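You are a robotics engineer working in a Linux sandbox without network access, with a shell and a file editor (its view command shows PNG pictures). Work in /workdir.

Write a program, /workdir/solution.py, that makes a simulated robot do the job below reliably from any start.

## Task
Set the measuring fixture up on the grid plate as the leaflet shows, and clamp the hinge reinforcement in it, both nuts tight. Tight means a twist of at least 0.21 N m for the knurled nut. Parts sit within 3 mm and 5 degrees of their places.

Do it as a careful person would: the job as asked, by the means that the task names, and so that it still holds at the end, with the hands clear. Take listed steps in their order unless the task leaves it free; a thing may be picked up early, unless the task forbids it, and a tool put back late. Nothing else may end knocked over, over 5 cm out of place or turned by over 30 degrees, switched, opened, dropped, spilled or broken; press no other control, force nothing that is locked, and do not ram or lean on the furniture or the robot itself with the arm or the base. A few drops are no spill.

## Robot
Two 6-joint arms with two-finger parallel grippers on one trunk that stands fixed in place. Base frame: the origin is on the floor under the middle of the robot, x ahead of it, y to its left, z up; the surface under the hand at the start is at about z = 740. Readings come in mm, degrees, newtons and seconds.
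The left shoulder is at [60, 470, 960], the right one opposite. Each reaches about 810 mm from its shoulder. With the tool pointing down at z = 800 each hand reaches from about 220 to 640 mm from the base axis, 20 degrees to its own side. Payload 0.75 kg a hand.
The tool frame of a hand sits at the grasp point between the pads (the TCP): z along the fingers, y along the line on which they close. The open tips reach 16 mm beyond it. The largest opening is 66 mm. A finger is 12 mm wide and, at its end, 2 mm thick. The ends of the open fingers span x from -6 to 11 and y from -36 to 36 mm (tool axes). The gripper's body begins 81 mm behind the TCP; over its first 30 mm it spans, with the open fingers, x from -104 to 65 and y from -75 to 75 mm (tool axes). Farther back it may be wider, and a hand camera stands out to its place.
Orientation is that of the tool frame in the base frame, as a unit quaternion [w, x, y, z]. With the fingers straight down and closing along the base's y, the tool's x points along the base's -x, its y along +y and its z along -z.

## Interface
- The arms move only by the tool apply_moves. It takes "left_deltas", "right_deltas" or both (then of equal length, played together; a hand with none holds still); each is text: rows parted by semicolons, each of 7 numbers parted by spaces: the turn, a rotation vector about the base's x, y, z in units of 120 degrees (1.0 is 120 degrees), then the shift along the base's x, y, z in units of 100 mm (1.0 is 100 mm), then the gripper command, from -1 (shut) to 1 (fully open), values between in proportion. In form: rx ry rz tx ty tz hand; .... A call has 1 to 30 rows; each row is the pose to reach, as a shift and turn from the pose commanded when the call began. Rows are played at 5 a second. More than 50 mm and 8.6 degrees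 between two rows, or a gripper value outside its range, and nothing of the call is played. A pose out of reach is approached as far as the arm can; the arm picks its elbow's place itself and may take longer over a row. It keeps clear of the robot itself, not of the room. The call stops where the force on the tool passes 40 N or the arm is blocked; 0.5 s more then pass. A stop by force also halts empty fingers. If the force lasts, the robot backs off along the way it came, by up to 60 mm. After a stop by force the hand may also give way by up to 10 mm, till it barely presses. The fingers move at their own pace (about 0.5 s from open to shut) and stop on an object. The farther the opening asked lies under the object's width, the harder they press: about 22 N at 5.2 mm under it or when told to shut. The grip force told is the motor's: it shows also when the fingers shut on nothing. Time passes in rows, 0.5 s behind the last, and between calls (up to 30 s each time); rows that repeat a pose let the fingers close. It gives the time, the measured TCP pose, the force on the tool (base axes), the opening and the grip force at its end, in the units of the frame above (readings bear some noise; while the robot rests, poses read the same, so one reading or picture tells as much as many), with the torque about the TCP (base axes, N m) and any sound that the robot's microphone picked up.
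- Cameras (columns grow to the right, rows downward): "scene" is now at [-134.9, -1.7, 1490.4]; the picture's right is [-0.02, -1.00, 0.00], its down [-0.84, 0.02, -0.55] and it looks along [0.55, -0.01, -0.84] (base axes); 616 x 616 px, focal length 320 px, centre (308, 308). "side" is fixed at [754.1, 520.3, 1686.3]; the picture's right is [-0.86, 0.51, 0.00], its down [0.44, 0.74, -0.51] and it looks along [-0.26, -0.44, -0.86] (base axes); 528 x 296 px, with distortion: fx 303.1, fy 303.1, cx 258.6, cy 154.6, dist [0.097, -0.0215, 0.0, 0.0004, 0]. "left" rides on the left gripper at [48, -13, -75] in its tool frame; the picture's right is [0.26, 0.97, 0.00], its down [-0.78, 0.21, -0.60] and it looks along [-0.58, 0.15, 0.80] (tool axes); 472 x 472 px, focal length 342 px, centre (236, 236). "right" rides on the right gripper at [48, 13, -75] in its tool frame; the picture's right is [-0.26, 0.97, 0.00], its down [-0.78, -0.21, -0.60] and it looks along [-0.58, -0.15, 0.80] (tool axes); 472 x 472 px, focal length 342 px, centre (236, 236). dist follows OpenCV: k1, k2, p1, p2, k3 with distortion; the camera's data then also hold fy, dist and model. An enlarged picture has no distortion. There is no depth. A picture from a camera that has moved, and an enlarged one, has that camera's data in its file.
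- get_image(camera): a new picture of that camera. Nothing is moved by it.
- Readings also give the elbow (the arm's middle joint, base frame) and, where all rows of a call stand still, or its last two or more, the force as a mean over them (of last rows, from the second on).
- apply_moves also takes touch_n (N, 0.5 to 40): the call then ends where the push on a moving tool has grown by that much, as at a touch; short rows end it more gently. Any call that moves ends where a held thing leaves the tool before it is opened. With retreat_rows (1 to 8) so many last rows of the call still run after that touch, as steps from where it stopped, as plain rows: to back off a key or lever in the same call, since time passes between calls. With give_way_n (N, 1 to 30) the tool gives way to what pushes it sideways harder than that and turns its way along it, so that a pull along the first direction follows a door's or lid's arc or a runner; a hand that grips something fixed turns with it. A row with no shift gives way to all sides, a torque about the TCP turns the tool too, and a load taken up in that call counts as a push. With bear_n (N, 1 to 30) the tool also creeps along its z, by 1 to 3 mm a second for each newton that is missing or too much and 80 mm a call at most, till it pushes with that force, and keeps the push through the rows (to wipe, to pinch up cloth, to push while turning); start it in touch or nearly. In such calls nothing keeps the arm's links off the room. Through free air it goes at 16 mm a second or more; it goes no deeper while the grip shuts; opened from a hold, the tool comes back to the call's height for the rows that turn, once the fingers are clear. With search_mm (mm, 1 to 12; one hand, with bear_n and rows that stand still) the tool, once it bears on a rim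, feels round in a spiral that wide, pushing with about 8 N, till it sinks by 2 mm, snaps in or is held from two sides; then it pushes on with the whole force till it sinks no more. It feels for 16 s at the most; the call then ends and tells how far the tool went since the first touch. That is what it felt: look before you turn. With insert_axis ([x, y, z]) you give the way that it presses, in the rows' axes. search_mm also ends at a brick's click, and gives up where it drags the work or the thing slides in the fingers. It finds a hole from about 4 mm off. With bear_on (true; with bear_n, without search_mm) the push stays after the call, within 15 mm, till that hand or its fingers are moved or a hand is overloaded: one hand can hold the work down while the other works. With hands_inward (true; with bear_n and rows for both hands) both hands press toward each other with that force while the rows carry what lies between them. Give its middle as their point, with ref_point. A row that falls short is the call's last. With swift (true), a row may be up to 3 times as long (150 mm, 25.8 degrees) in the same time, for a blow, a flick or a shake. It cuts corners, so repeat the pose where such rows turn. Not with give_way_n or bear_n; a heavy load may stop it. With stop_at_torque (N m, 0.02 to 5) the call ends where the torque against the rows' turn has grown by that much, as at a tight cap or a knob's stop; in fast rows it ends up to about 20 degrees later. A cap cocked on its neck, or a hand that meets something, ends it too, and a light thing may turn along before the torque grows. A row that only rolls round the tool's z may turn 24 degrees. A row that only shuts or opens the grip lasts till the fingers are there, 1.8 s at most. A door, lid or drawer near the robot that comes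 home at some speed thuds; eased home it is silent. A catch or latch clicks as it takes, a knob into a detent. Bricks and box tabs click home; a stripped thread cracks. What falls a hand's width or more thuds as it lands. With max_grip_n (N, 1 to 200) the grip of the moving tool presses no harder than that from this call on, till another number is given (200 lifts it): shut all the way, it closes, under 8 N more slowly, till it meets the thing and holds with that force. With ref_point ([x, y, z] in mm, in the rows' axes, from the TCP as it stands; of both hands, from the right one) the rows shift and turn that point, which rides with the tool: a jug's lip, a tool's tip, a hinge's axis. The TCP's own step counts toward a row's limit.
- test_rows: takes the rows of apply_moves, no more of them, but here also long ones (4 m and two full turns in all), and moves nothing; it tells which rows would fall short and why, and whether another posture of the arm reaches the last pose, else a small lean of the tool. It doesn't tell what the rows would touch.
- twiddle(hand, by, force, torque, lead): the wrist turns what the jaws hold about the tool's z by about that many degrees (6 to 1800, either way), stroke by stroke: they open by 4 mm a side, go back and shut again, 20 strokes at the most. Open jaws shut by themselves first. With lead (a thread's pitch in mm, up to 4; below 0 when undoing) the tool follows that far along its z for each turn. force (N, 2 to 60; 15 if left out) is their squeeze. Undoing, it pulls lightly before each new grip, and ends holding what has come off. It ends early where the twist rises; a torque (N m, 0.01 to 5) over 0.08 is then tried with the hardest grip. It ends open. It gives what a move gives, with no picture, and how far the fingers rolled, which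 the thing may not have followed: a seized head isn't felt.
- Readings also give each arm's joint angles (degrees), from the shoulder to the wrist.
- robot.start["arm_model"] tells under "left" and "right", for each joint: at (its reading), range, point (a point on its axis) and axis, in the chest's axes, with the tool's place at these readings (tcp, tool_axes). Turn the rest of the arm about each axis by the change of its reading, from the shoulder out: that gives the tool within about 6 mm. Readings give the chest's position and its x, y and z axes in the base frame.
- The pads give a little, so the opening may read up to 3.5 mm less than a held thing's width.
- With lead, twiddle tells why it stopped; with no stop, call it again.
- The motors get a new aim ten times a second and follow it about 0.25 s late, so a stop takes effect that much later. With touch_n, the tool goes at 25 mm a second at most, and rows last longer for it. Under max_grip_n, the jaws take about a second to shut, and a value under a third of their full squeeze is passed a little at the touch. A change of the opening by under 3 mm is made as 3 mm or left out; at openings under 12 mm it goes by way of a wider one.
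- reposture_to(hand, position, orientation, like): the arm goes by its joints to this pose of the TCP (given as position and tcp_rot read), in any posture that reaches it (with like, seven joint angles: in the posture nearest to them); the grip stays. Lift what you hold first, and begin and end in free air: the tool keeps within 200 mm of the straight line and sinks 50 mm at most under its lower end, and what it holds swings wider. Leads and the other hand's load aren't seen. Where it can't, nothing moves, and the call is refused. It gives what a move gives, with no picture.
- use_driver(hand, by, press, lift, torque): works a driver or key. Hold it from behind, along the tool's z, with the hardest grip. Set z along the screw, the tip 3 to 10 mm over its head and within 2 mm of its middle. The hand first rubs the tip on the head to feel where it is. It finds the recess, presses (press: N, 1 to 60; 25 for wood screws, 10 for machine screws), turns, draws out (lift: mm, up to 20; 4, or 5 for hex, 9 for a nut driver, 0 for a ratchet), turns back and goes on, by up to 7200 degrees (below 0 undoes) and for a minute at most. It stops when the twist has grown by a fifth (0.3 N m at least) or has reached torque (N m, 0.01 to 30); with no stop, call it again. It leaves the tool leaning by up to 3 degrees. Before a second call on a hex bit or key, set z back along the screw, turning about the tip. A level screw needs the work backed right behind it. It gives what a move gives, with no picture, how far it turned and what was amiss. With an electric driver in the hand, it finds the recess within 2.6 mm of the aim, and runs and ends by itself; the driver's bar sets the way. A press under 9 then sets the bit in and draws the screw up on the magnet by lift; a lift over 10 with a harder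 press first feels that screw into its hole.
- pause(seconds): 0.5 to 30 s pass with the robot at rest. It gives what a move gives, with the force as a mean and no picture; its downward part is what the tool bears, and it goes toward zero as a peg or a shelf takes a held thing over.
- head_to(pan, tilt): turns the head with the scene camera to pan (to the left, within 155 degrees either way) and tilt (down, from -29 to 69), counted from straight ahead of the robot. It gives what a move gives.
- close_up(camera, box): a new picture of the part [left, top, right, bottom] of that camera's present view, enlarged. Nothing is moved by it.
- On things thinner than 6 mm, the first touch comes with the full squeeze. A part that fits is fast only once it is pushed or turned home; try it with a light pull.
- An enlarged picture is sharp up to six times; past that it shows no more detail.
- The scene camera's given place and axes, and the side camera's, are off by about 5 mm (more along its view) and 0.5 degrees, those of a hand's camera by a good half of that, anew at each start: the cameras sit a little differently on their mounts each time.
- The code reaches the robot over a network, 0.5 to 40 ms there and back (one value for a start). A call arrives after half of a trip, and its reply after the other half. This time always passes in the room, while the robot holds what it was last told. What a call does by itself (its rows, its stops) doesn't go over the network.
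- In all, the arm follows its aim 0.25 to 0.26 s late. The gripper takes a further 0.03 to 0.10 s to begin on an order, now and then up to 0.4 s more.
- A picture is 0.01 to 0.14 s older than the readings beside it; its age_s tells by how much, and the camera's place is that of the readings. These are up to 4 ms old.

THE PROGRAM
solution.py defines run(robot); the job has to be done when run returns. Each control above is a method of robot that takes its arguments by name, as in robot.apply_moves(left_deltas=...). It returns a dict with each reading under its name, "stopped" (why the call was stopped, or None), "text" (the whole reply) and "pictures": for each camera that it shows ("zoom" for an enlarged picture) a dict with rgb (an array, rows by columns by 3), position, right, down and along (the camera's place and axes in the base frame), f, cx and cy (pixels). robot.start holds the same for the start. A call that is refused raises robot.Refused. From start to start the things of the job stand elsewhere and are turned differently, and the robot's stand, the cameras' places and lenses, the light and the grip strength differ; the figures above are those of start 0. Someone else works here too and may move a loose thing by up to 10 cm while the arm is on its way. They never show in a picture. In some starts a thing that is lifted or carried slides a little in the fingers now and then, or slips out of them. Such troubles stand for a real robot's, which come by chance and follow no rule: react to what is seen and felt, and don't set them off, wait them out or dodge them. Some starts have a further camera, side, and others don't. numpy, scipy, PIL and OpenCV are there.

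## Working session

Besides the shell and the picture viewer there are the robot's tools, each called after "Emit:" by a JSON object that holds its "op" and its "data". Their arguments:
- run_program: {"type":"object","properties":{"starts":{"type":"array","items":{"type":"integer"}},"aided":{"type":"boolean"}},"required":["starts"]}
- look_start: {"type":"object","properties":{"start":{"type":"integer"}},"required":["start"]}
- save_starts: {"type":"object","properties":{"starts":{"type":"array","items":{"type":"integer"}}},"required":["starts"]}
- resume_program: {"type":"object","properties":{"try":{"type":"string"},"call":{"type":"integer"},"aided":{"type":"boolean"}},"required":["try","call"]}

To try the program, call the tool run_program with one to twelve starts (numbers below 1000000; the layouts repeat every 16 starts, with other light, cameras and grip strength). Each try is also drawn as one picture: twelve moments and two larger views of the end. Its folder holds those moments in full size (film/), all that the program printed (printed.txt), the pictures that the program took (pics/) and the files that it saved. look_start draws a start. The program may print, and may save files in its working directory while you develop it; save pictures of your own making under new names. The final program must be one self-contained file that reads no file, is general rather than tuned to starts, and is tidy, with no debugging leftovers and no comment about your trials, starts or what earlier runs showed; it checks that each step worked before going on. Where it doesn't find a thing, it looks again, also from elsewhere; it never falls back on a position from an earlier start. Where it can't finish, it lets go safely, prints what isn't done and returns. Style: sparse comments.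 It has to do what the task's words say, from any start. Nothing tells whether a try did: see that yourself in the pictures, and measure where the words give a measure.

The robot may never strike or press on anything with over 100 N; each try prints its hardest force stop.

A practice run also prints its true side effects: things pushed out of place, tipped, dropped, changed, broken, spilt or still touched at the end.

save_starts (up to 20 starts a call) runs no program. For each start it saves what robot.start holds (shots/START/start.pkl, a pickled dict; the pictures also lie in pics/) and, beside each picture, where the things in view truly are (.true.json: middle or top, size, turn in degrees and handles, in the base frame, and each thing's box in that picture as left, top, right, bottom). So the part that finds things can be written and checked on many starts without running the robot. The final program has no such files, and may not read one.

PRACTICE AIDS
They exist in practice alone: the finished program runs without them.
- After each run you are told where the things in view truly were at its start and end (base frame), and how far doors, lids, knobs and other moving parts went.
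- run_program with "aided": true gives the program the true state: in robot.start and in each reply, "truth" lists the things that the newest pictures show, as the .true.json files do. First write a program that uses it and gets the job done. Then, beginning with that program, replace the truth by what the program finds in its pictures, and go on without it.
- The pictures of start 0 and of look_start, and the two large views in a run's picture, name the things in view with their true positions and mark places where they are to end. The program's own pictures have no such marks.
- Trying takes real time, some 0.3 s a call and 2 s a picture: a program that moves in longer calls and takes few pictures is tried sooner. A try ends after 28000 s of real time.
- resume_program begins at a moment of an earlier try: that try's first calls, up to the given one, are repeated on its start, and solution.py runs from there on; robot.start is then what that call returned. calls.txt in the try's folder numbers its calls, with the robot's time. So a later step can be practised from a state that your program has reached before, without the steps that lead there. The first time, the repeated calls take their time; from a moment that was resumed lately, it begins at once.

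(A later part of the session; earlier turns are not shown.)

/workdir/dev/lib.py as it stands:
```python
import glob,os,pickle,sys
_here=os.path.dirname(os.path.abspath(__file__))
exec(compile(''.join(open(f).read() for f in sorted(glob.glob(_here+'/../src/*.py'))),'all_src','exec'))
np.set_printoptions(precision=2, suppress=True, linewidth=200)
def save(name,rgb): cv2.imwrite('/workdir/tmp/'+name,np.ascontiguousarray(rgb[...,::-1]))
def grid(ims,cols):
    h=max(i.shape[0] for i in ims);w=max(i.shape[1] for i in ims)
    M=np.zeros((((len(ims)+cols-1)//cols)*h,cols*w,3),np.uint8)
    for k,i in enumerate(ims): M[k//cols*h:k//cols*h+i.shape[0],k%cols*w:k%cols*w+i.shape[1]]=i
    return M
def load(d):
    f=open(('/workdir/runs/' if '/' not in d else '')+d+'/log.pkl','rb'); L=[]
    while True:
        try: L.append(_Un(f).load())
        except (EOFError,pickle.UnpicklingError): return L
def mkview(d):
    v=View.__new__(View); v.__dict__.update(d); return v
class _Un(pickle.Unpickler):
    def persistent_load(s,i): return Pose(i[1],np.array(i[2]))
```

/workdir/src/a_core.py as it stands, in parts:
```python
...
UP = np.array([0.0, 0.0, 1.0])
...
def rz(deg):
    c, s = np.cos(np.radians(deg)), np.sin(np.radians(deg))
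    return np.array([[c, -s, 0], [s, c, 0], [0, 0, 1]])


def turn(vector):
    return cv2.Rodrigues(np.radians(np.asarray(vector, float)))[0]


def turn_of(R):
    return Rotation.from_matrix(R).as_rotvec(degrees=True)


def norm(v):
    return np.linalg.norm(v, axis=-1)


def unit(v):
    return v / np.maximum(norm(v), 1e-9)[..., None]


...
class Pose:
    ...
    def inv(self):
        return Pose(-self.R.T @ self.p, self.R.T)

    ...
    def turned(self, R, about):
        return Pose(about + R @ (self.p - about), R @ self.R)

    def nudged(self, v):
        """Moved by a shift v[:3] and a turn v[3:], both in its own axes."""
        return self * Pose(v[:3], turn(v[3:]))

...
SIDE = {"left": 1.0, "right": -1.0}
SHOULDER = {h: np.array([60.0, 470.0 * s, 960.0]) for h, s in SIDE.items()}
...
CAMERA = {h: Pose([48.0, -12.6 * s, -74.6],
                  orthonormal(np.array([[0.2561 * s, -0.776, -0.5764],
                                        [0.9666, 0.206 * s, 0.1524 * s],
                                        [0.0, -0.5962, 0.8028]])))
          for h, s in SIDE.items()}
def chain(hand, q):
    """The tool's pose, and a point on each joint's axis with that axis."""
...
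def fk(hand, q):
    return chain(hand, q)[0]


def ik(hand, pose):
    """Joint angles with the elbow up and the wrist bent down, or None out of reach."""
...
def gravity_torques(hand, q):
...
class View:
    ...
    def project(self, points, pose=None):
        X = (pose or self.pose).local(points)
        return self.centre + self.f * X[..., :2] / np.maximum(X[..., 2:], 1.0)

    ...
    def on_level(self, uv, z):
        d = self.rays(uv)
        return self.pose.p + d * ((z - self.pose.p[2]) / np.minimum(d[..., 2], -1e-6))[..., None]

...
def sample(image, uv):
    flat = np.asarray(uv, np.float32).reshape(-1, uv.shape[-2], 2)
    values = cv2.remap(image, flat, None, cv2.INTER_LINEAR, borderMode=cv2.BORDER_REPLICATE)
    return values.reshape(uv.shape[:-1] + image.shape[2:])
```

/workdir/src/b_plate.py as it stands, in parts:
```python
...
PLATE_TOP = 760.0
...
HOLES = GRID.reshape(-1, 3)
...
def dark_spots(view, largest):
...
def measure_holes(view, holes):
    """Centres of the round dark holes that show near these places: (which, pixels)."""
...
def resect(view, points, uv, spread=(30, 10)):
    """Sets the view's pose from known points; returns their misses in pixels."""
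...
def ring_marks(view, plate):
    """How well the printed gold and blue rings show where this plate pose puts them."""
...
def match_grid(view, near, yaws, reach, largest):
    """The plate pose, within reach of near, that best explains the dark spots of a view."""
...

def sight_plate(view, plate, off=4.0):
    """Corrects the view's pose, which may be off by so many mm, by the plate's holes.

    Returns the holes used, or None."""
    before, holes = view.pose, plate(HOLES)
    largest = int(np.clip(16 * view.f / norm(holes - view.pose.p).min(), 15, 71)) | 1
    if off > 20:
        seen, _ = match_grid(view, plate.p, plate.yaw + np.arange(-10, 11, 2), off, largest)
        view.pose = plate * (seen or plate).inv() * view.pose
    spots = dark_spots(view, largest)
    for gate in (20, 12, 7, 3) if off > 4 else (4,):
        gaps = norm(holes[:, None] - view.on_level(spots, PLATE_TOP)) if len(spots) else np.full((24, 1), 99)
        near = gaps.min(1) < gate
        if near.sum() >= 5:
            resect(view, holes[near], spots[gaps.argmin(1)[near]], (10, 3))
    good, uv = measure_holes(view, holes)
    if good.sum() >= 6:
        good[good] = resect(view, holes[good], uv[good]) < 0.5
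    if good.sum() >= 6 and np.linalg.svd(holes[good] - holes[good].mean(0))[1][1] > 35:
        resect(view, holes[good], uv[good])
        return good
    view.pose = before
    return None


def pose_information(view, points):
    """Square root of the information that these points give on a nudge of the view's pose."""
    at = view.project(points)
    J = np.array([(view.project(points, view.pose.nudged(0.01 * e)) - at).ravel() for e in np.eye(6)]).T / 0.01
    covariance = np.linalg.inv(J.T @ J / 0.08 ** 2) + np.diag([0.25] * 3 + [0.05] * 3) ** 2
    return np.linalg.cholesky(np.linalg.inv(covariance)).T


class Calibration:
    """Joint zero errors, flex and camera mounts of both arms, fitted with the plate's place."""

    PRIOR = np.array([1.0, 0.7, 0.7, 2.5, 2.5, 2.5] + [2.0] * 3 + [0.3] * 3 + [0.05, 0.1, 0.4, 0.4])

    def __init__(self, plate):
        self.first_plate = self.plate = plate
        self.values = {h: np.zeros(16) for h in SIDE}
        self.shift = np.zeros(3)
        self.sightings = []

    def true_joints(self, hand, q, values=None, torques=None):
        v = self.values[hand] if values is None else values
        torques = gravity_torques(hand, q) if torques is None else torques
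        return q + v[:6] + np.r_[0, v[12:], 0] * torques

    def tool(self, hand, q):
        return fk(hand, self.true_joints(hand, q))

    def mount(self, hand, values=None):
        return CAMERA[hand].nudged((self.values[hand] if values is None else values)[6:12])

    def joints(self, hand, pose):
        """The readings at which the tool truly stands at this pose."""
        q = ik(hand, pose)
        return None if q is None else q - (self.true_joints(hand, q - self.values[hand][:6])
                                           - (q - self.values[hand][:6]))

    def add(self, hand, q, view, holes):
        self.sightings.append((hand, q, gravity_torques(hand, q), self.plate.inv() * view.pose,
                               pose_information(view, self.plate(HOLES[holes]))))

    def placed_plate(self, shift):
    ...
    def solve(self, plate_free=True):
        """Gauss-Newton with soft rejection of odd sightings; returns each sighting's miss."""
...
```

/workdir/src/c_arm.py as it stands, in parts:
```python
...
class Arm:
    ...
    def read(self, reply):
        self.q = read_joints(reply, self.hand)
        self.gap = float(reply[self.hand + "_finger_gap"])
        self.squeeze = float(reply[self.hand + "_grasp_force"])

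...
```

```bash
cd /workdir/dev; cat > cal8.py <<'E'
from lib import *
D=pickle.load(open('/workdir/tmp/cal7.pkl','rb'))
def build(S,vals,pp,yaw):
    cal=Calibration(Pose(pp,rz(yaw))); cal.values=vals; rows=[]
    for h,q,g,sp,sR,W,way in S:
        seen=cal.plate*Pose(sp,sR); qt=cal.true_joints(h,q); tool,P,A=chain(h,qt); cam=tool*cal.mount(h); e=seen.inv()*cam
        r=W@np.r_[e.p,turn_of(e.R)]
        def tw(axis,pt=None):
            return W@(np.r_[seen.R.T@axis,0,0,0] if pt is None else np.r_[seen.R.T@np.radians(np.cross(axis,cam.p-pt)),seen.R.T@axis])
        Jq=np.array([tw(A[j],P[j]) for j in range(6)]).T; G={}
        G['off']=Jq; G['mount']=np.array([tw(cam.R[:,k]) for k in range(3)]+[tw(cam.R[:,k],cam.p) for k in range(3)]).T*[2,2,2,.3,.3,.3]
        G['flex']=(Jq*g)[:,1:5]*.3
        G['*plate']=np.array([tw(np.eye(3)[0])*10,tw(np.eye(3)[1])*10,tw(UP,cal.plate.p)]).T
        G['*platez']=np.array([tw(UP),tw(np.eye(3)[0],cal.plate.p)*.3,tw(np.eye(3)[1],cal.plate.p)*.3]).T
        for j in range(6):
            c=Jq[:,j:j+1]; a=np.radians(q[j])
            G['way%d'%j]=c*way[j]; G['scale%d'%j]=c*a; G['sin%d'%j]=c*[np.sin(a),np.cos(a)]; G['sin2_%d'%j]=c*[np.sin(2*a),np.cos(2*a)]
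            if j>0: G['sg%d'%j]=c*np.tanh(g[j]/.05)
        G['flex5']=Jq[:,5:]*g[5]*3; G['flex3']=Jq[:,3:4]*g[3]*3
        G['base']=np.array([tw(np.eye(3)[k])*3 for k in range(3)]+[tw(np.eye(3)[k],P[0])*.3 for k in range(2)]).T
        G['len']=np.array([tw(unit(P[2]-P[0])),tw(unit(P[4]-P[2]))]).T*3
        for j,nm in((1,'tw1'),(2,'tw2'),(4,'tw4'),(5,'tw5'),(3,'tw3')):
            u=unit(np.cross(A[j],A[j-1] if j!=2 else P[2]-P[0])); G[nm]=np.array([tw(u,P[j])*.5,tw(np.cross(u,A[j]),P[j])*.5,tw(u)*2,tw(A[j])*2]).T
        d=norm(cam.p-cal.plate.p); G['focal']=tw(cam.R[:,2])[:,None]*d*.01
        rows.append((h,r,G))
    return rows
R=[build(*v) for v in D.values()]
def chi(groups,show=None):
    tot=0;out=[]
    for rows in R:
        cols=[];names=[]
        for gname in groups:
            if gname[0]=='*': cols.append(np.vstack([G[gname] for h,r,G in rows])); names+=[gname]*cols[-1].shape[1]
            else:
                for hh in SIDE: cols.append(np.vstack([G[gname]*(h==hh) for h,r,G in rows])); names+=[gname]*cols[-1].shape[1]
        A=np.hstack(cols); b=np.concatenate([r for h,r,G in rows]); x=np.linalg.solve(A.T@A+np.eye(A.shape[1]),A.T@b)
        tot+=((A@x-b)**2).sum()
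        if show: out.append(-x[np.array(names)==show])
    return tot if not show else np.array(out)
base=['off','mount','flex','*plate']; print('n',sum(len(r) for r in R)*6,'chi',chi(base))
for it in range(6):
    c=sorted((chi(base+[g]),g) for g in R[0][0][2] if g not in base); print([(g,int(v)) for v,g in c[:7]]); base.append(c[0][1]); print(chi(base,base[-1]).T)
E
python3 cal8.py
```

```text
n 1188 chi 2937.934734825784
[('base', 262), ('*platez', 861), ('tw1', 1117), ('len', 1570), ('tw3', 1700), ('tw2', 1709), ('tw4', 2015)]
[[-0.   -0.02 -0.02 -0.04 -0.   -0.01  0.03 -0.   -0.02 -0.   -0.    0.03]
 [ 0.9   0.36  0.17  0.53 -0.62  0.89 -0.53 -0.   -0.17  0.02  0.15 -0.51]
 [ 0.09 -0.    0.13 -0.2   0.13  0.29 -0.09  0.06  0.34 -0.01  0.07 -0.35]
 [-0.21 -0.2  -0.09 -1.16  0.33 -0.23  0.25 -0.5  -0.08  0.99 -0.18  0.4 ]
 [-0.05  1.04  0.35  1.49  0.59 -0.38 -0.9  -0.09  0.22 -1.34  0.35 -0.33]
 [-0.02  0.    0.    0.03 -0.    0.   -0.03 -0.    0.02 -0.    0.   -0.02]
 [-0.9  -0.36 -0.16 -0.53  0.62 -0.86  0.51 -0.    0.18 -0.   -0.14  0.5 ]
 [ 0.06 -0.2  -0.05 -0.16  0.2  -0.08  0.32 -0.   -0.12 -0.   -0.04  0.1 ]
 [ 0.91  0.44  0.14 -0.53 -0.42  0.73 -0.64 -0.   -1.11 -0.   -0.46 -0.21]
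 [ 0.7   0.33  0.57 -0.37 -0.1   0.66 -0.48 -0.    0.12 -0.   -0.07  0.98]]
[('tw2', 229), ('tw1', 233), ('sin2_5', 236), ('sin2_3', 240), ('tw3', 240), ('sin3', 244), ('sin0', 246)]
[[ 0.05 -0.    0.1   0.    0.08  0.22  0.1  -0.06 -0.   -0.1  -0.09 -0.08]
 [-0.02  0.01 -0.08  0.01 -0.06 -0.22 -0.3   0.05 -0.13  0.09  0.03  0.14]
 [ 0.04 -0.02  0.   -0.07 -0.05  0.17 -0.02  0.04 -0.02  0.06  0.01 -0.04]
 [-0.16 -0.03 -0.13 -0.05  0.05 -0.66 -0.12  0.   -0.17  0.01  0.16  0.08]
 [-0.03  0.03 -0.05  0.   -0.09  0.05 -0.06 -0.    0.1  -0.   -0.    0.02]
 [ 0.01  0.08  0.02 -0.16  0.17 -0.18 -0.12 -0.   -0.17 -0.    0.07 -0.02]
 [-0.01  0.06 -0.07  0.09 -0.06  0.11  0.05 -0.   -0.11 -0.    0.01 -0.07]
 [ 0.16  0.15  0.08 -0.08  0.45 -0.09  0.08 -0.    0.07 -0.    0.07 -0.08]]
[('tw3', 203), ('sin2_3', 207), ('sin2_5', 207), ('sin3', 211), ('sin2_2', 213), ('tw4', 213), ('sin2', 214)]
[[-0.18  0.07 -0.08 -0.08  0.03 -0.32 -0.12 -0.11 -0.2  -0.08 -0.07  0.09]
 [ 0.12  0.03  0.04  0.11 -0.03  0.14 -0.13  0.01  0.03 -0.03  0.01 -0.06]
 [-0.16  0.1  -0.07  0.05  0.05 -0.41  0.23 -0.03 -0.11  0.05  0.03  0.03]
 [ 0.21 -0.06  0.23 -0.2   0.14  0.32 -0.11 -0.03  0.07  0.33 -0.04 -0.26]
 [-0.09 -0.26 -0.04 -0.   -0.13  0.09  0.14 -0.   -0.05 -0.   -0.02  0.04]
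 [ 0.04 -0.02  0.03 -0.02 -0.05 -0.02 -0.01 -0.    0.01 -0.   -0.03 -0.02]
 [ 0.03 -0.2   0.02  0.21 -0.04 -0.    0.18 -0.   -0.08 -0.   -0.22  0.09]
 [-0.01 -0.2   0.11  0.13  0.32  0.35  0.05 -0.   -0.14 -0.    0.08  0.21]]
[('sin2_3', 179), ('sin2_5', 183), ('sin3', 183), ('sin0', 188), ('sin2_0', 188), ('sin2_4', 189), ('sin2_2', 190)]
[[-0.04  0.02  0.01  0.05  0.04 -0.03  0.03 -0.02 -0.02 -0.01  0.02 -0.01]
 [-0.01  0.    0.01  0.01  0.02 -0.   -0.06 -0.02 -0.02 -0.03  0.01  0.01]
 [-0.02 -0.03  0.03  0.04 -0.01 -0.01 -0.01 -0.    0.07 -0.    0.01 -0.  ]
 [ 0.01  0.06  0.03  0.04 -0.03  0.01  0.01 -0.    0.07 -0.    0.04  0.  ]]
[('sin2_0', 163), ('sin0', 164), ('sin2_5', 164), ('sin2_2', 164), ('sin2_4', 165), ('sin4', 166), ('sin2', 167)]
[[ 0.01 -0.    0.01  0.03 -0.02  0.1  -0.09  0.04  0.19  0.    0.07  0.06]
 [-0.02 -0.04 -0.03  0.06  0.    0.03 -0.01  0.04 -0.01 -0.02 -0.01 -0.  ]
 [-0.02  0.03  0.05  0.24  0.06  0.02  0.03 -0.   -0.02 -0.    0.01  0.07]
 [-0.   -0.01  0.01 -0.06  0.03  0.04  0.04 -0.   -0.03 -0.    0.02 -0.01]]
[('sin2_2', 148), ('sin2_5', 149), ('sin2_4', 150), ('sin4', 151), ('sin2', 151), ('tw4', 153), ('way0', 153)]
[[-0.14  0.05 -0.    0.09  0.   -0.18  0.11  0.03  0.02 -0.08  0.06  0.  ]
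 [ 0.17  0.04 -0.   -0.02  0.03  0.28 -0.09 -0.03 -0.01  0.14 -0.05  0.03]
 [ 0.02 -0.01  0.02 -0.1  -0.06  0.02  0.01 -0.    0.04 -0.    0.05  0.  ]
 [-0.05 -0.03 -0.03  0.14  0.07 -0.04 -0.   -0.   -0.03 -0.    0.02  0.05]]
```

```bash
cd /workdir; python3 - <<'E'
s=open('src/b_plate.py').read()
a=s.index("def pose_information")
s=s[:a]+'''def pose_information(view, points):
    """Square root of the information that these points give on a nudge of the view's pose."""
    at = view.project(points)
    J = np.array([(view.project(points, view.pose.nudged(0.01 * e)) - at).ravel() for e in np.eye(6)]).T / 0.01
    covariance = np.linalg.inv(J.T @ J / 0.06 ** 2) + np.diag([0.15] * 3 + [0.03] * 3) ** 2
    return np.linalg.cholesky(np.linalg.inv(covariance)).T


class Calibration:
    """Where the arms and their cameras truly are, fitted together with the plate's place.

    For each arm: 6 joint zeros, 4 flexes, the camera's mount (6) and the arm's foot (5)."""

    PRIOR = np.r_[0.8, 0.4, 0.4, 2.5, 1.5, 2.0, 0.03, 0.08, 0.25, 0.25,
                  [1.7] * 3, [0.3] * 3, [2.0] * 3, 0.25, 0.25]

    def __init__(self, plate):
        self.plate = plate
        self.values = {h: np.zeros(21) for h in SIDE}
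        self.sightings = []

    def errors(self, hand, q):
        v = self.values[hand]
        return v[:6] + np.r_[0, v[6:10], 0] * gravity_torques(hand, q)

    def foot(self, hand):
        v = self.values[hand]
        return Pose(v[16:19]).turned(turn([*v[19:], 0]), SHOULDER[hand])

    def mount(self, hand):
        return CAMERA[hand].nudged(self.values[hand][10:16])

    def tool(self, hand, q):
        return self.foot(hand) * fk(hand, q + self.errors(hand, q))

    def joints(self, hand, pose):
        """The readings at which the tool truly stands at this pose."""
        q = ik(hand, self.foot(hand).inv() * pose)
        return None if q is None else q - self.errors(hand, q - self.values[hand][:6])

    def add(self, hand, q, view, holes):
        self.sightings.append((hand, q, self.plate.inv() * view.pose,
                               pose_information(view, self.plate(HOLES[holes]))))

    def linearised(self, hand, q, seen, weight):
        """A sighting's miss, and how the arm's values and the plate's place change it."""
        seen, camera = self.plate * seen, self.tool(hand, q) * self.mount(hand)
        _, points, axes = chain(hand, q + self.errors(hand, q))

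        def shifts(directions):
            return np.hstack([directions @ seen.R, 0 * directions])

        def turns(directions, about):
            return np.hstack([np.radians(np.cross(directions, camera.p - about)) @ seen.R, directions @ seen.R])

        eye, joints, miss = np.eye(3), turns(axes, points), seen.inv() * camera
        J = np.vstack([joints, (joints * gravity_torques(hand, q)[:, None])[1:5], shifts(camera.R.T),
                       turns(camera.R.T, camera.p), shifts(eye), turns(eye[:2], SHOULDER[hand]),
                       -shifts(eye[:2]), -turns(eye[2:], self.plate.p)])
        return weight @ np.r_[miss.p, turn_of(miss.R)], weight @ J.T

    def solve(self, plate_free=True):
        """Gauss-Newton with soft rejection of odd sightings; returns each sighting's miss."""
        prior = np.r_[self.PRIOR, self.PRIOR, np.array([30, 30, 3]) if plate_free else np.full(3, 1e-5)]
        for _ in range(5):
            x = np.r_[self.values["left"], self.values["right"], 0, 0, 0]
            H, g, sizes = np.diag(prior ** -2), x / prior ** 2, []
            for sighting in self.sightings:
                own = np.r_[np.arange(21) + (0 if sighting[0] == "left" else 21), 42, 43, 44]
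                miss, J = self.linearised(*sighting)
                sizes.append(norm(miss))
                trust = min(1.0, 4 / max(sizes[-1], 1e-6))
                H[np.ix_(own, own)] += trust * J.T @ J
                g[own] += trust * J.T @ miss
            step = np.linalg.solve(H, g)
            x -= step
            self.values = {"left": x[:21], "right": x[21:42]}
            self.plate = Pose(self.plate.p + [x[42], x[43], 0], rz(x[44]) @ self.plate.R)
            if abs(step / prior).max() < 0.02:
                break
        return np.array(sizes)
'''
open('src/b_plate.py','w').write(s)
E
cd dev; cat > cal9.py <<'E'
from lib import *
import time
out={};VV=[]
for d in sorted(glob.glob('/workdir/runs/00[67]*')):
    L=load(d); z=[mkview(l[2]) for l in L if l[0]=='view' and l[1]=='plate'][0]
    plate,s=match_grid(z,np.array([530,0,760.]),np.arange(-6,7,2),220,21); cal=Calibration(plate); o=[]
    for l in L:
        if l[0]=='view' and l[1][0]=='cal':
            _,h,q,_=l[1]; v=mkview(l[2]); v.pose=cal.tool(h,q)*cal.mount(h); p0=v.pose
            g=sight_plate(v,cal.plate,70 if len([s for s in cal.sightings if s[0]==h])<2 else 15)
            if g is None or g.sum()<8: o.append('none'); continue
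            cal.add(h,q,v,g); o.append('%.1f'%norm(p0.p-v.pose.p)); cal.solve()
    r=cal.solve(); print(d[-7:],*o,'| rms',np.sqrt((r**2).mean()).round(1),cal.plate.p[:2],round(cal.plate.yaw,2))
    VV+=[v for v in cal.values.values() if v.any()]
    z=[mkview(l[2]) for l in L if l[0]=='view' and l[1]=='plate2'][0]; p0=z.pose; g=sight_plate(z,cal.plate,40); print('     scene',g.sum(),z.pose.p-p0.p,turn_of(z.pose.R@p0.R.T))
    out[d]=(cal.values,cal.plate.p,cal.plate.R,z.pose.p,z.pose.R)
print(np.mean(VV,0));print(np.std(VV,0))
pickle.dump(out,open('/workdir/tmp/cal9.pkl','wb'))
E
time python3 cal9.py
```

```text
start14 15.4 7.5 0.5 1.0 0.4 0.6 0.6 0.2 0.1 16.9 2.5 1.5 0.4 0.3 0.6 0.8 0.2 0.3 | rms 1.7 [534.09 -82.36] -0.29
     scene 21 [-0.41 -0.38  0.6 ] [ 0.05  0.42 -0.28]
_start2 15.1 8.4 1.1 0.6 0.6 0.4 0.1 0.3 0.2 12.4 3.1 0.9 0.2 0.5 0.1 0.5 0.2 0.4 | rms 1.7 [532.13  71.18] -0.14
     scene 22 [ 7.79  1.93 -4.18] [ 0.66 -0.04  0.03]
_start0 12.9 2.9 3.0 0.4 0.3 0.1 0.2 0.1 0.2 7.6 1.9 0.4 1.5 0.3 0.3 0.4 0.2 0.1 | rms 1.2 [531.67 -34.93] -0.47
     scene 22 [-1.51 -2.34  0.28] [-0.58 -0.02 -0.48]
_start1 7.2 2.2 2.6 0.8 0.5 0.4 0.1 0.3 0.2 11.5 1.6 1.1 0.3 0.2 0.2 0.2 0.6 0.4 | rms 1.8 [529.14 164.88] -0.42
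     scene 22 [-1.69  5.63 -0.51] [ 0.05 -0.12 -0.88]
start10 4.4 2.0 1.8 1.0 0.2 0.4 0.4 0.2 0.0 13.1 2.3 2.8 0.7 0.8 0.3 0.7 0.3 0.1 | rms 1.8 [528.52  65.7 ] -0.48
     scene 22 [-0.01 -3.52 -2.2 ] [-0.23  0.4  -0.16]
start11 11.5 53.2 none none 42.0 28.7 none 25.9 18.3 18.8 5.0 1.5 0.3 0.6 0.4 0.4 0.2 0.2 | rms 68.3 [ 517.59 -115.39] 1.87
     scene 22 [-10.64  -8.83  -9.81] [0.14 0.07 1.38]
start12 13.5 6.9 1.1 0.5 0.6 0.7 0.5 0.6 0.4 8.4 2.3 1.0 1.5 0.2 0.5 0.2 0.3 0.3 | rms 2.6 [531.35 -27.53] 0.34
     scene 22 [-0.68 -1.53 -3.68] [0.23 0.12 0.36]
start13 12.8 2.8 0.7 1.1 0.6 0.3 0.2 0.2 0.3 | rms 1.6 [526.57  60.42] -0.83
     scene 22 [-3.02 -7.19 -1.77] [ 0.11 -0.22 -0.66]
start15 7.0 2.2 0.6 0.4 0.3 0.1 0.3 0.2 0.3 6.7 5.3 0.4 1.1 0.6 0.3 0.3 0.5 0.6 | rms 2.2 [ 527.22 -134.78] -0.27
     scene 22 [-2.85 -6.09 -1.32] [ 0.32 -0.21  0.18]
_start4 14.9 4.3 1.3 0.7 0.8 0.4 0.6 0.3 0.1 | rms 2.4 [528.15  77.91] 0.67
     scene 22 [-3.82 -1.92  0.17] [ 0.01 -0.6   0.37]
_start7 5.8 2.5 0.6 0.7 0.2 0.9 0.2 0.3 0.1 10.2 4.5 1.2 0.1 0.7 0.4 0.4 0.6 0.2 | rms 1.5 [ 533.66 -131.3 ] 0.02
     scene 22 [ 1.33 -4.46 -3.93] [-0.25 -0.34  0.18]
_start9 20.9 3.2 2.7 0.5 0.4 0.4 0.4 0.4 0.3 13.1 0.6 0.9 1.0 1.2 0.3 0.3 0.3 0.4 | rms 1.4 [536.32 -28.44] 0.07
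     scene 22 [3.77 2.04 1.33] [ 0.07 -0.42  0.71]
[ 0.03 -0.06 -0.09  0.16 -0.12  1.21 -0.01 -0.01 -0.04  0.01  1.24 -0.75  0.65 -0.11  0.03 -0.03 -0.    0.   -0.06 -0.04  0.07]
[0.73 0.23 0.23 2.35 1.11 2.28 0.03 0.04 0.36 0.1  5.44 2.01 4.   0.22 0.15 0.22 0.41 1.51 0.7  0.18 0.22]
real	0m11.294s
user	0m11.270s
sys	0m0.162s
```

```bash
cd /workdir/dev; cat >> lib.py <<'E'
def rect(v,o,ex,ey,w,h,s=8,step=5,gam=.7):
    xs=np.arange(w[0]*s,w[1]*s)/s; ys=np.arange(h[1]*s,h[0]*s,-1)/s
    P=o+xs[None,:,None]*ex+ys[:,None,None]*ey
    im=sample(v.rgb,v.project(P)); im=(255*(im/255.)**gam).astype(np.uint8).copy()
    for x in range(int(np.ceil(w[0]/step))*step,int(w[1]),step):
        c=int((x-w[0])*s); im[::4,c]=(255,255,0); cv2.putText(im,str(x),(c+1,im.shape[0]-3),0,.33,(255,0,0),1)
    for y in range(int(np.ceil(h[0]/step))*step,int(h[1]),step):
        r=min(int((h[1]-y)*s),im.shape[0]-1); im[r,::4]=(255,255,0); cv2.putText(im,str(y),(0,r-2),0,.33,(255,0,0),1)
    return im
def side(v,X,w,h,s=8,step=5):
    d=np.r_[X[:2]-v.pose.p[:2],0]; d/=norm(d); return rect(v,np.r_[X[:2],0],np.cross(d,UP),UP,w,h,s,step)
def top(v,X,zz,w,h,s=8,yaw=0,step=5): return rect(v,np.r_[X[:2],zz],rz(yaw)@[0,-1,0],rz(yaw)@[1,0,0],w,h,s,step)
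def survey_data(d):
    """calibration, scene views by name, hand views of parts, truth"""
    d=glob.glob('/workdir/runs/00[67]_start%s'%d)[0]
    vals,pp,pR,sp,sR=pickle.load(open('/workdir/tmp/cal9.pkl','rb'))[d]
    cal=Calibration(Pose(pp,pR)); cal.values=vals; S={}; H=[]; T=None
    for l in load(d):
        if l[0]!='view': continue
        v=mkview(l[2])
        if isinstance(l[1],str):
            v.pose=Pose(sp,sR); S.setdefault(l[1],[]).append(v); T=T or l[3]
        else:
            v.pose=cal.tool(l[1][1],l[1][2])*cal.mount(l[1][1]); v.info=l[1]; v.tool=cal.tool(l[1][1],l[1][2]); H.append(v)
    return cal,S,H,T
LAY=[0,1,2,4,7,9,10,11,12,13,14,15]
E
sed -i 's/70 if len(\[s for s in cal.sightings if s\[0\]==h\])<2 else 15/70 if len([s for s in cal.sightings if s[0]==h])<1 else 15/' cal9.py; python3 cal9.py | grep -v scene | cut -c1-150
cat > m4.py <<'E'
from lib import *
ims=[]
for d in (0,1,7,9,14,15):
    cal,S,H,T=survey_data(d); P=cal.plate; c=P([20,300,0])
    v=min(S['tile'],key=lambda v:norm(v.project(c)-308))
    ims.append(top(v,P.p,762,(-440,-130),(-120,130),2,P.yaw,20))
save('a.png',grid(ims,3))
E
python3 m4.py
```

```text
start14 15.4 none none none 43.9 29.8 19.8 none none 49.2 13.5 8.1 0.3 0.5 0.8 0.7 0.3 0.3 | rms 45.4 [534.56 -95.35] -0.41
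_start2 15.1 8.4 1.1 0.6 0.6 0.4 0.1 0.3 0.2 12.4 3.1 0.9 0.2 0.5 0.1 0.5 0.2 0.4 | rms 1.7 [532.13  71.18] -0.14
_start0 12.9 2.9 3.0 0.4 0.3 0.1 0.2 0.1 0.2 7.6 1.9 0.4 1.5 0.3 0.3 0.4 0.2 0.1 | rms 1.2 [531.67 -34.93] -0.47
_start1 7.2 2.2 2.6 0.8 0.5 0.4 0.1 0.3 0.2 11.5 1.6 1.1 0.3 0.2 0.2 0.2 0.6 0.4 | rms 1.8 [529.14 164.88] -0.42
start10 4.4 2.0 1.8 1.0 0.2 0.4 0.4 0.2 0.0 13.1 2.3 2.8 0.7 0.8 0.3 0.7 0.3 0.1 | rms 1.8 [528.52  65.7 ] -0.48
start11 11.5 none 8.2 3.8 0.7 0.2 0.4 0.4 0.2 17.8 3.0 1.5 0.3 0.6 0.4 0.4 0.2 0.2 | rms 1.9 [ 532.71 -135.12] -0.47
start12 13.5 6.9 1.1 0.5 0.6 0.7 0.5 0.6 0.4 8.4 2.3 1.0 1.5 0.2 0.5 0.2 0.3 0.3 | rms 2.6 [531.35 -27.53] 0.34
start13 12.8 2.8 0.7 1.1 0.6 0.3 0.2 0.2 0.3 | rms 1.6 [526.57  60.42] -0.83
start15 7.0 2.2 0.6 0.4 0.3 0.1 0.3 0.2 0.3 6.7 5.3 0.4 1.1 0.6 0.3 0.3 0.5 0.6 | rms 2.2 [ 527.22 -134.78] -0.27
_start4 14.9 4.3 1.3 0.7 0.8 0.4 0.6 0.3 0.1 | rms 2.4 [528.15  77.91] 0.67
_start7 5.8 2.5 0.6 0.7 0.2 0.9 0.2 0.3 0.1 10.2 4.5 1.2 0.1 0.7 0.4 0.4 0.6 0.2 | rms 1.5 [ 533.66 -131.3 ] 0.02
_start9 20.9 3.2 2.7 0.5 0.4 0.4 0.4 0.4 0.3 13.1 0.6 0.9 1.0 1.2 0.3 0.3 0.3 0.4 | rms 1.4 [536.32 -28.44] 0.07
[-0.12 -0.17  0.01  0.26 -0.24  1.07  0.    0.01  0.04 -0.02 -0.47 -1.15  0.3  -0.15  0.04  0.03  0.   -0.    0.35 -0.04  0.05]
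[0.78 0.65 0.43 2.44 1.17 1.98 0.02 0.08 0.07 0.07 2.64 3.56 2.92 0.3  0.16 0.14 0.34 4.62 1.41 0.18 0.25]
```

View /workdir/tmp/a.png

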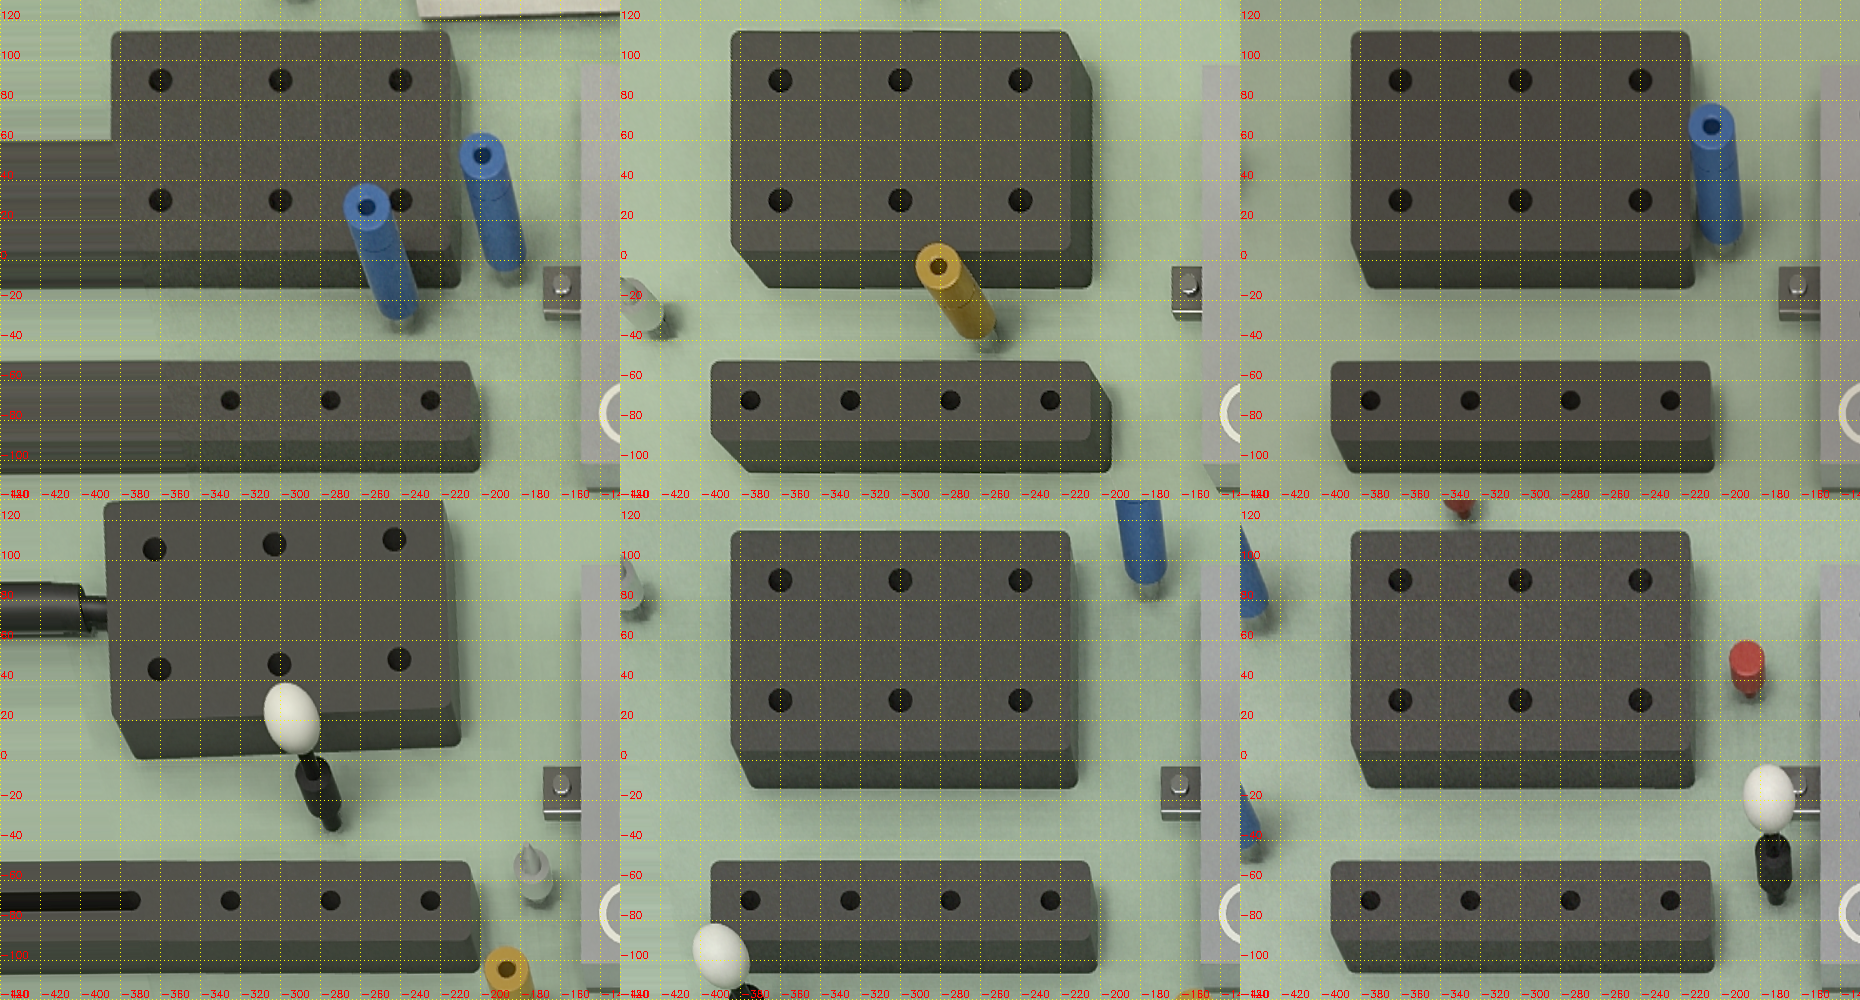

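```bash
cd /workdir; python3 - <<'E'
s=open('src/b_plate.py').read()
a=s.index("def sight_plate"); b=s.index("def pose_information")
s=s[:a]+'''def sight_plate(view, plate, off=4.0):
    """Corrects the view's pose, which may be off by so many mm, by the plate's holes.

    Returns the holes used, or None."""
    before, holes = view.pose, plate(HOLES)
    largest = int(np.clip(16 * view.f / norm(holes - view.pose.p).min(), 15, 71)) | 1
    spots = dark_spots(view, largest)
    if len(spots) < 6:
        return None

    def gaps(places):
        return norm(places[:, None] - view.on_level(spots, PLATE_TOP))

    if off > 20:
        seen = match_grid(view, plate.p, plate.yaw + np.arange(-10, 11, 2), off, largest)[0]
        view.pose = plate * (seen or plate).inv() * view.pose
    for gate in (20, 12, 7, 3) if off > 4 else (4,):
        near = gaps(holes).min(1) < gate
        if near.sum() >= 5:
            resect(view, holes[near], spots[gaps(holes).argmin(1)[near]], (10, 3))
    if off > 20:
        slips = [plate * Pose([x, y, 0]) for x in (0, -50, 50) for y in (0, -50, 50)]
        seen = max(slips, key=lambda slip: (gaps(slip(HOLES)).min(1) < 3).sum() + 2 * ring_marks(view, slip))
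        view.pose = plate * seen.inv() * view.pose
    good, uv = measure_holes(view, holes)
    if good.sum() >= 6:
        good[good] = resect(view, holes[good], uv[good]) < 0.5
    if good.sum() >= 6 and np.linalg.svd(holes[good] - holes[good].mean(0))[1][1] > 35:
        resect(view, holes[good], uv[good])
        return good
    view.pose = before
    return None


'''+s[b:]
open('src/b_plate.py','w').write(s)
E
cd dev; sed -i 's/==h\])<1 else 15/==h])<3 else 15/' cal9.py;  python3 cal9.py | grep -v scene | cut -c1-170
cat > m5.py <<'E'
from lib import *
ims=[]
for d in LAY:
    cal,S,H,T=survey_data(d); P=cal.plate; v=S['scene'][0]
    im=v.rgb.astype(float); g=im.mean(2); m=((im[...,0]/im[...,1]>.93)&(g>1.0*np.median(g[300:370,200:400]))).astype(np.uint8)
    ims.append(top(v,P.p,740,(-400,400),(60,800),.55,P.yaw,100))
save('a.png',grid(ims,4))
E
python3 m5.py
```

```text
start14 15.4 7.5 0.5 1.0 0.4 0.6 0.6 0.2 0.2 16.9 2.5 1.5 0.4 0.3 0.6 0.8 0.2 0.3 | rms 1.6 [534.09 -82.38] -0.29
_start2 15.1 8.4 1.1 0.6 0.6 0.4 0.1 0.3 0.2 12.4 3.1 0.9 0.2 0.5 0.1 0.5 0.2 0.4 | rms 1.7 [532.13  71.18] -0.14
_start0 12.9 2.9 3.0 0.4 0.3 0.1 0.2 0.1 0.2 7.6 1.9 0.4 1.5 0.3 0.3 0.4 0.2 0.1 | rms 1.2 [531.67 -34.93] -0.47
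_start1 7.2 2.2 2.6 0.8 0.5 0.4 0.1 0.3 0.2 11.5 1.6 1.1 0.3 0.2 0.2 0.2 0.6 0.4 | rms 1.8 [529.14 164.88] -0.42
start10 4.4 2.0 1.8 1.0 0.2 0.4 0.4 0.2 0.0 13.1 2.3 2.8 0.7 0.8 0.3 0.7 0.3 0.1 | rms 1.8 [528.52  65.7 ] -0.48
start11 11.5 5.8 0.8 0.7 0.8 0.1 0.4 0.3 0.2 17.9 3.1 1.5 0.3 0.6 0.4 0.4 0.2 0.2 | rms 1.9 [ 532.73 -135.17] -0.48
start12 13.5 6.9 1.1 0.5 0.6 0.7 0.5 0.6 0.4 8.4 2.3 1.0 1.5 0.2 0.5 0.2 0.3 0.3 | rms 2.6 [531.35 -27.53] 0.34
start13 12.8 2.8 0.7 1.1 0.6 0.3 0.2 0.2 0.3 | rms 1.6 [526.57  60.42] -0.83
start15 7.0 2.2 0.6 0.4 0.3 0.1 0.3 0.2 0.3 6.7 5.3 0.4 1.1 0.6 0.3 0.3 0.5 0.6 | rms 2.2 [ 527.22 -134.78] -0.27
_start4 14.9 4.3 1.3 0.7 0.8 0.4 0.6 0.3 0.1 | rms 2.4 [528.15  77.91] 0.67
_start7 5.8 2.5 0.6 0.7 0.2 0.9 0.2 0.3 0.1 10.2 4.5 1.2 0.1 0.7 0.4 0.4 0.6 0.2 | rms 1.5 [ 533.66 -131.3 ] 0.02
_start9 20.9 3.2 2.7 0.5 0.4 0.4 0.4 0.4 0.3 13.1 0.6 0.9 1.0 1.2 0.3 0.3 0.3 0.4 | rms 1.4 [536.32 -28.44] 0.07
[-0.07 -0.03 -0.06  0.26 -0.23  1.08 -0.   -0.01  0.04 -0.    0.09 -0.54  0.08 -0.11  0.04  0.01  0.    0.    0.08 -0.03  0.06]
[0.71 0.23 0.19 2.44 1.16 2.   0.01 0.04 0.07 0.06 1.49 1.5  2.76 0.22 0.15 0.12 0.35 1.61 0.56 0.17 0.22]/workdir/dev/m5.py:5: RuntimeWarning: divide by zero encountered in divide
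  im=v.rgb.astype(float); g=im.mean(2); m=((im[...,0]/im[...,1]>.93)&(g>1.0*np.median(g[300:370,200:400]))).astype(np.uint8)
/workdir/dev/m5.py:5: RuntimeWarning: invalid value encountered in divide
  im=v.rgb.astype(float); g=im.mean(2); m=((im[...,0]/im[...,1]>.93)&(g>1.0*np.median(g[300:370,200:400]))).astype(np.uint8)
```

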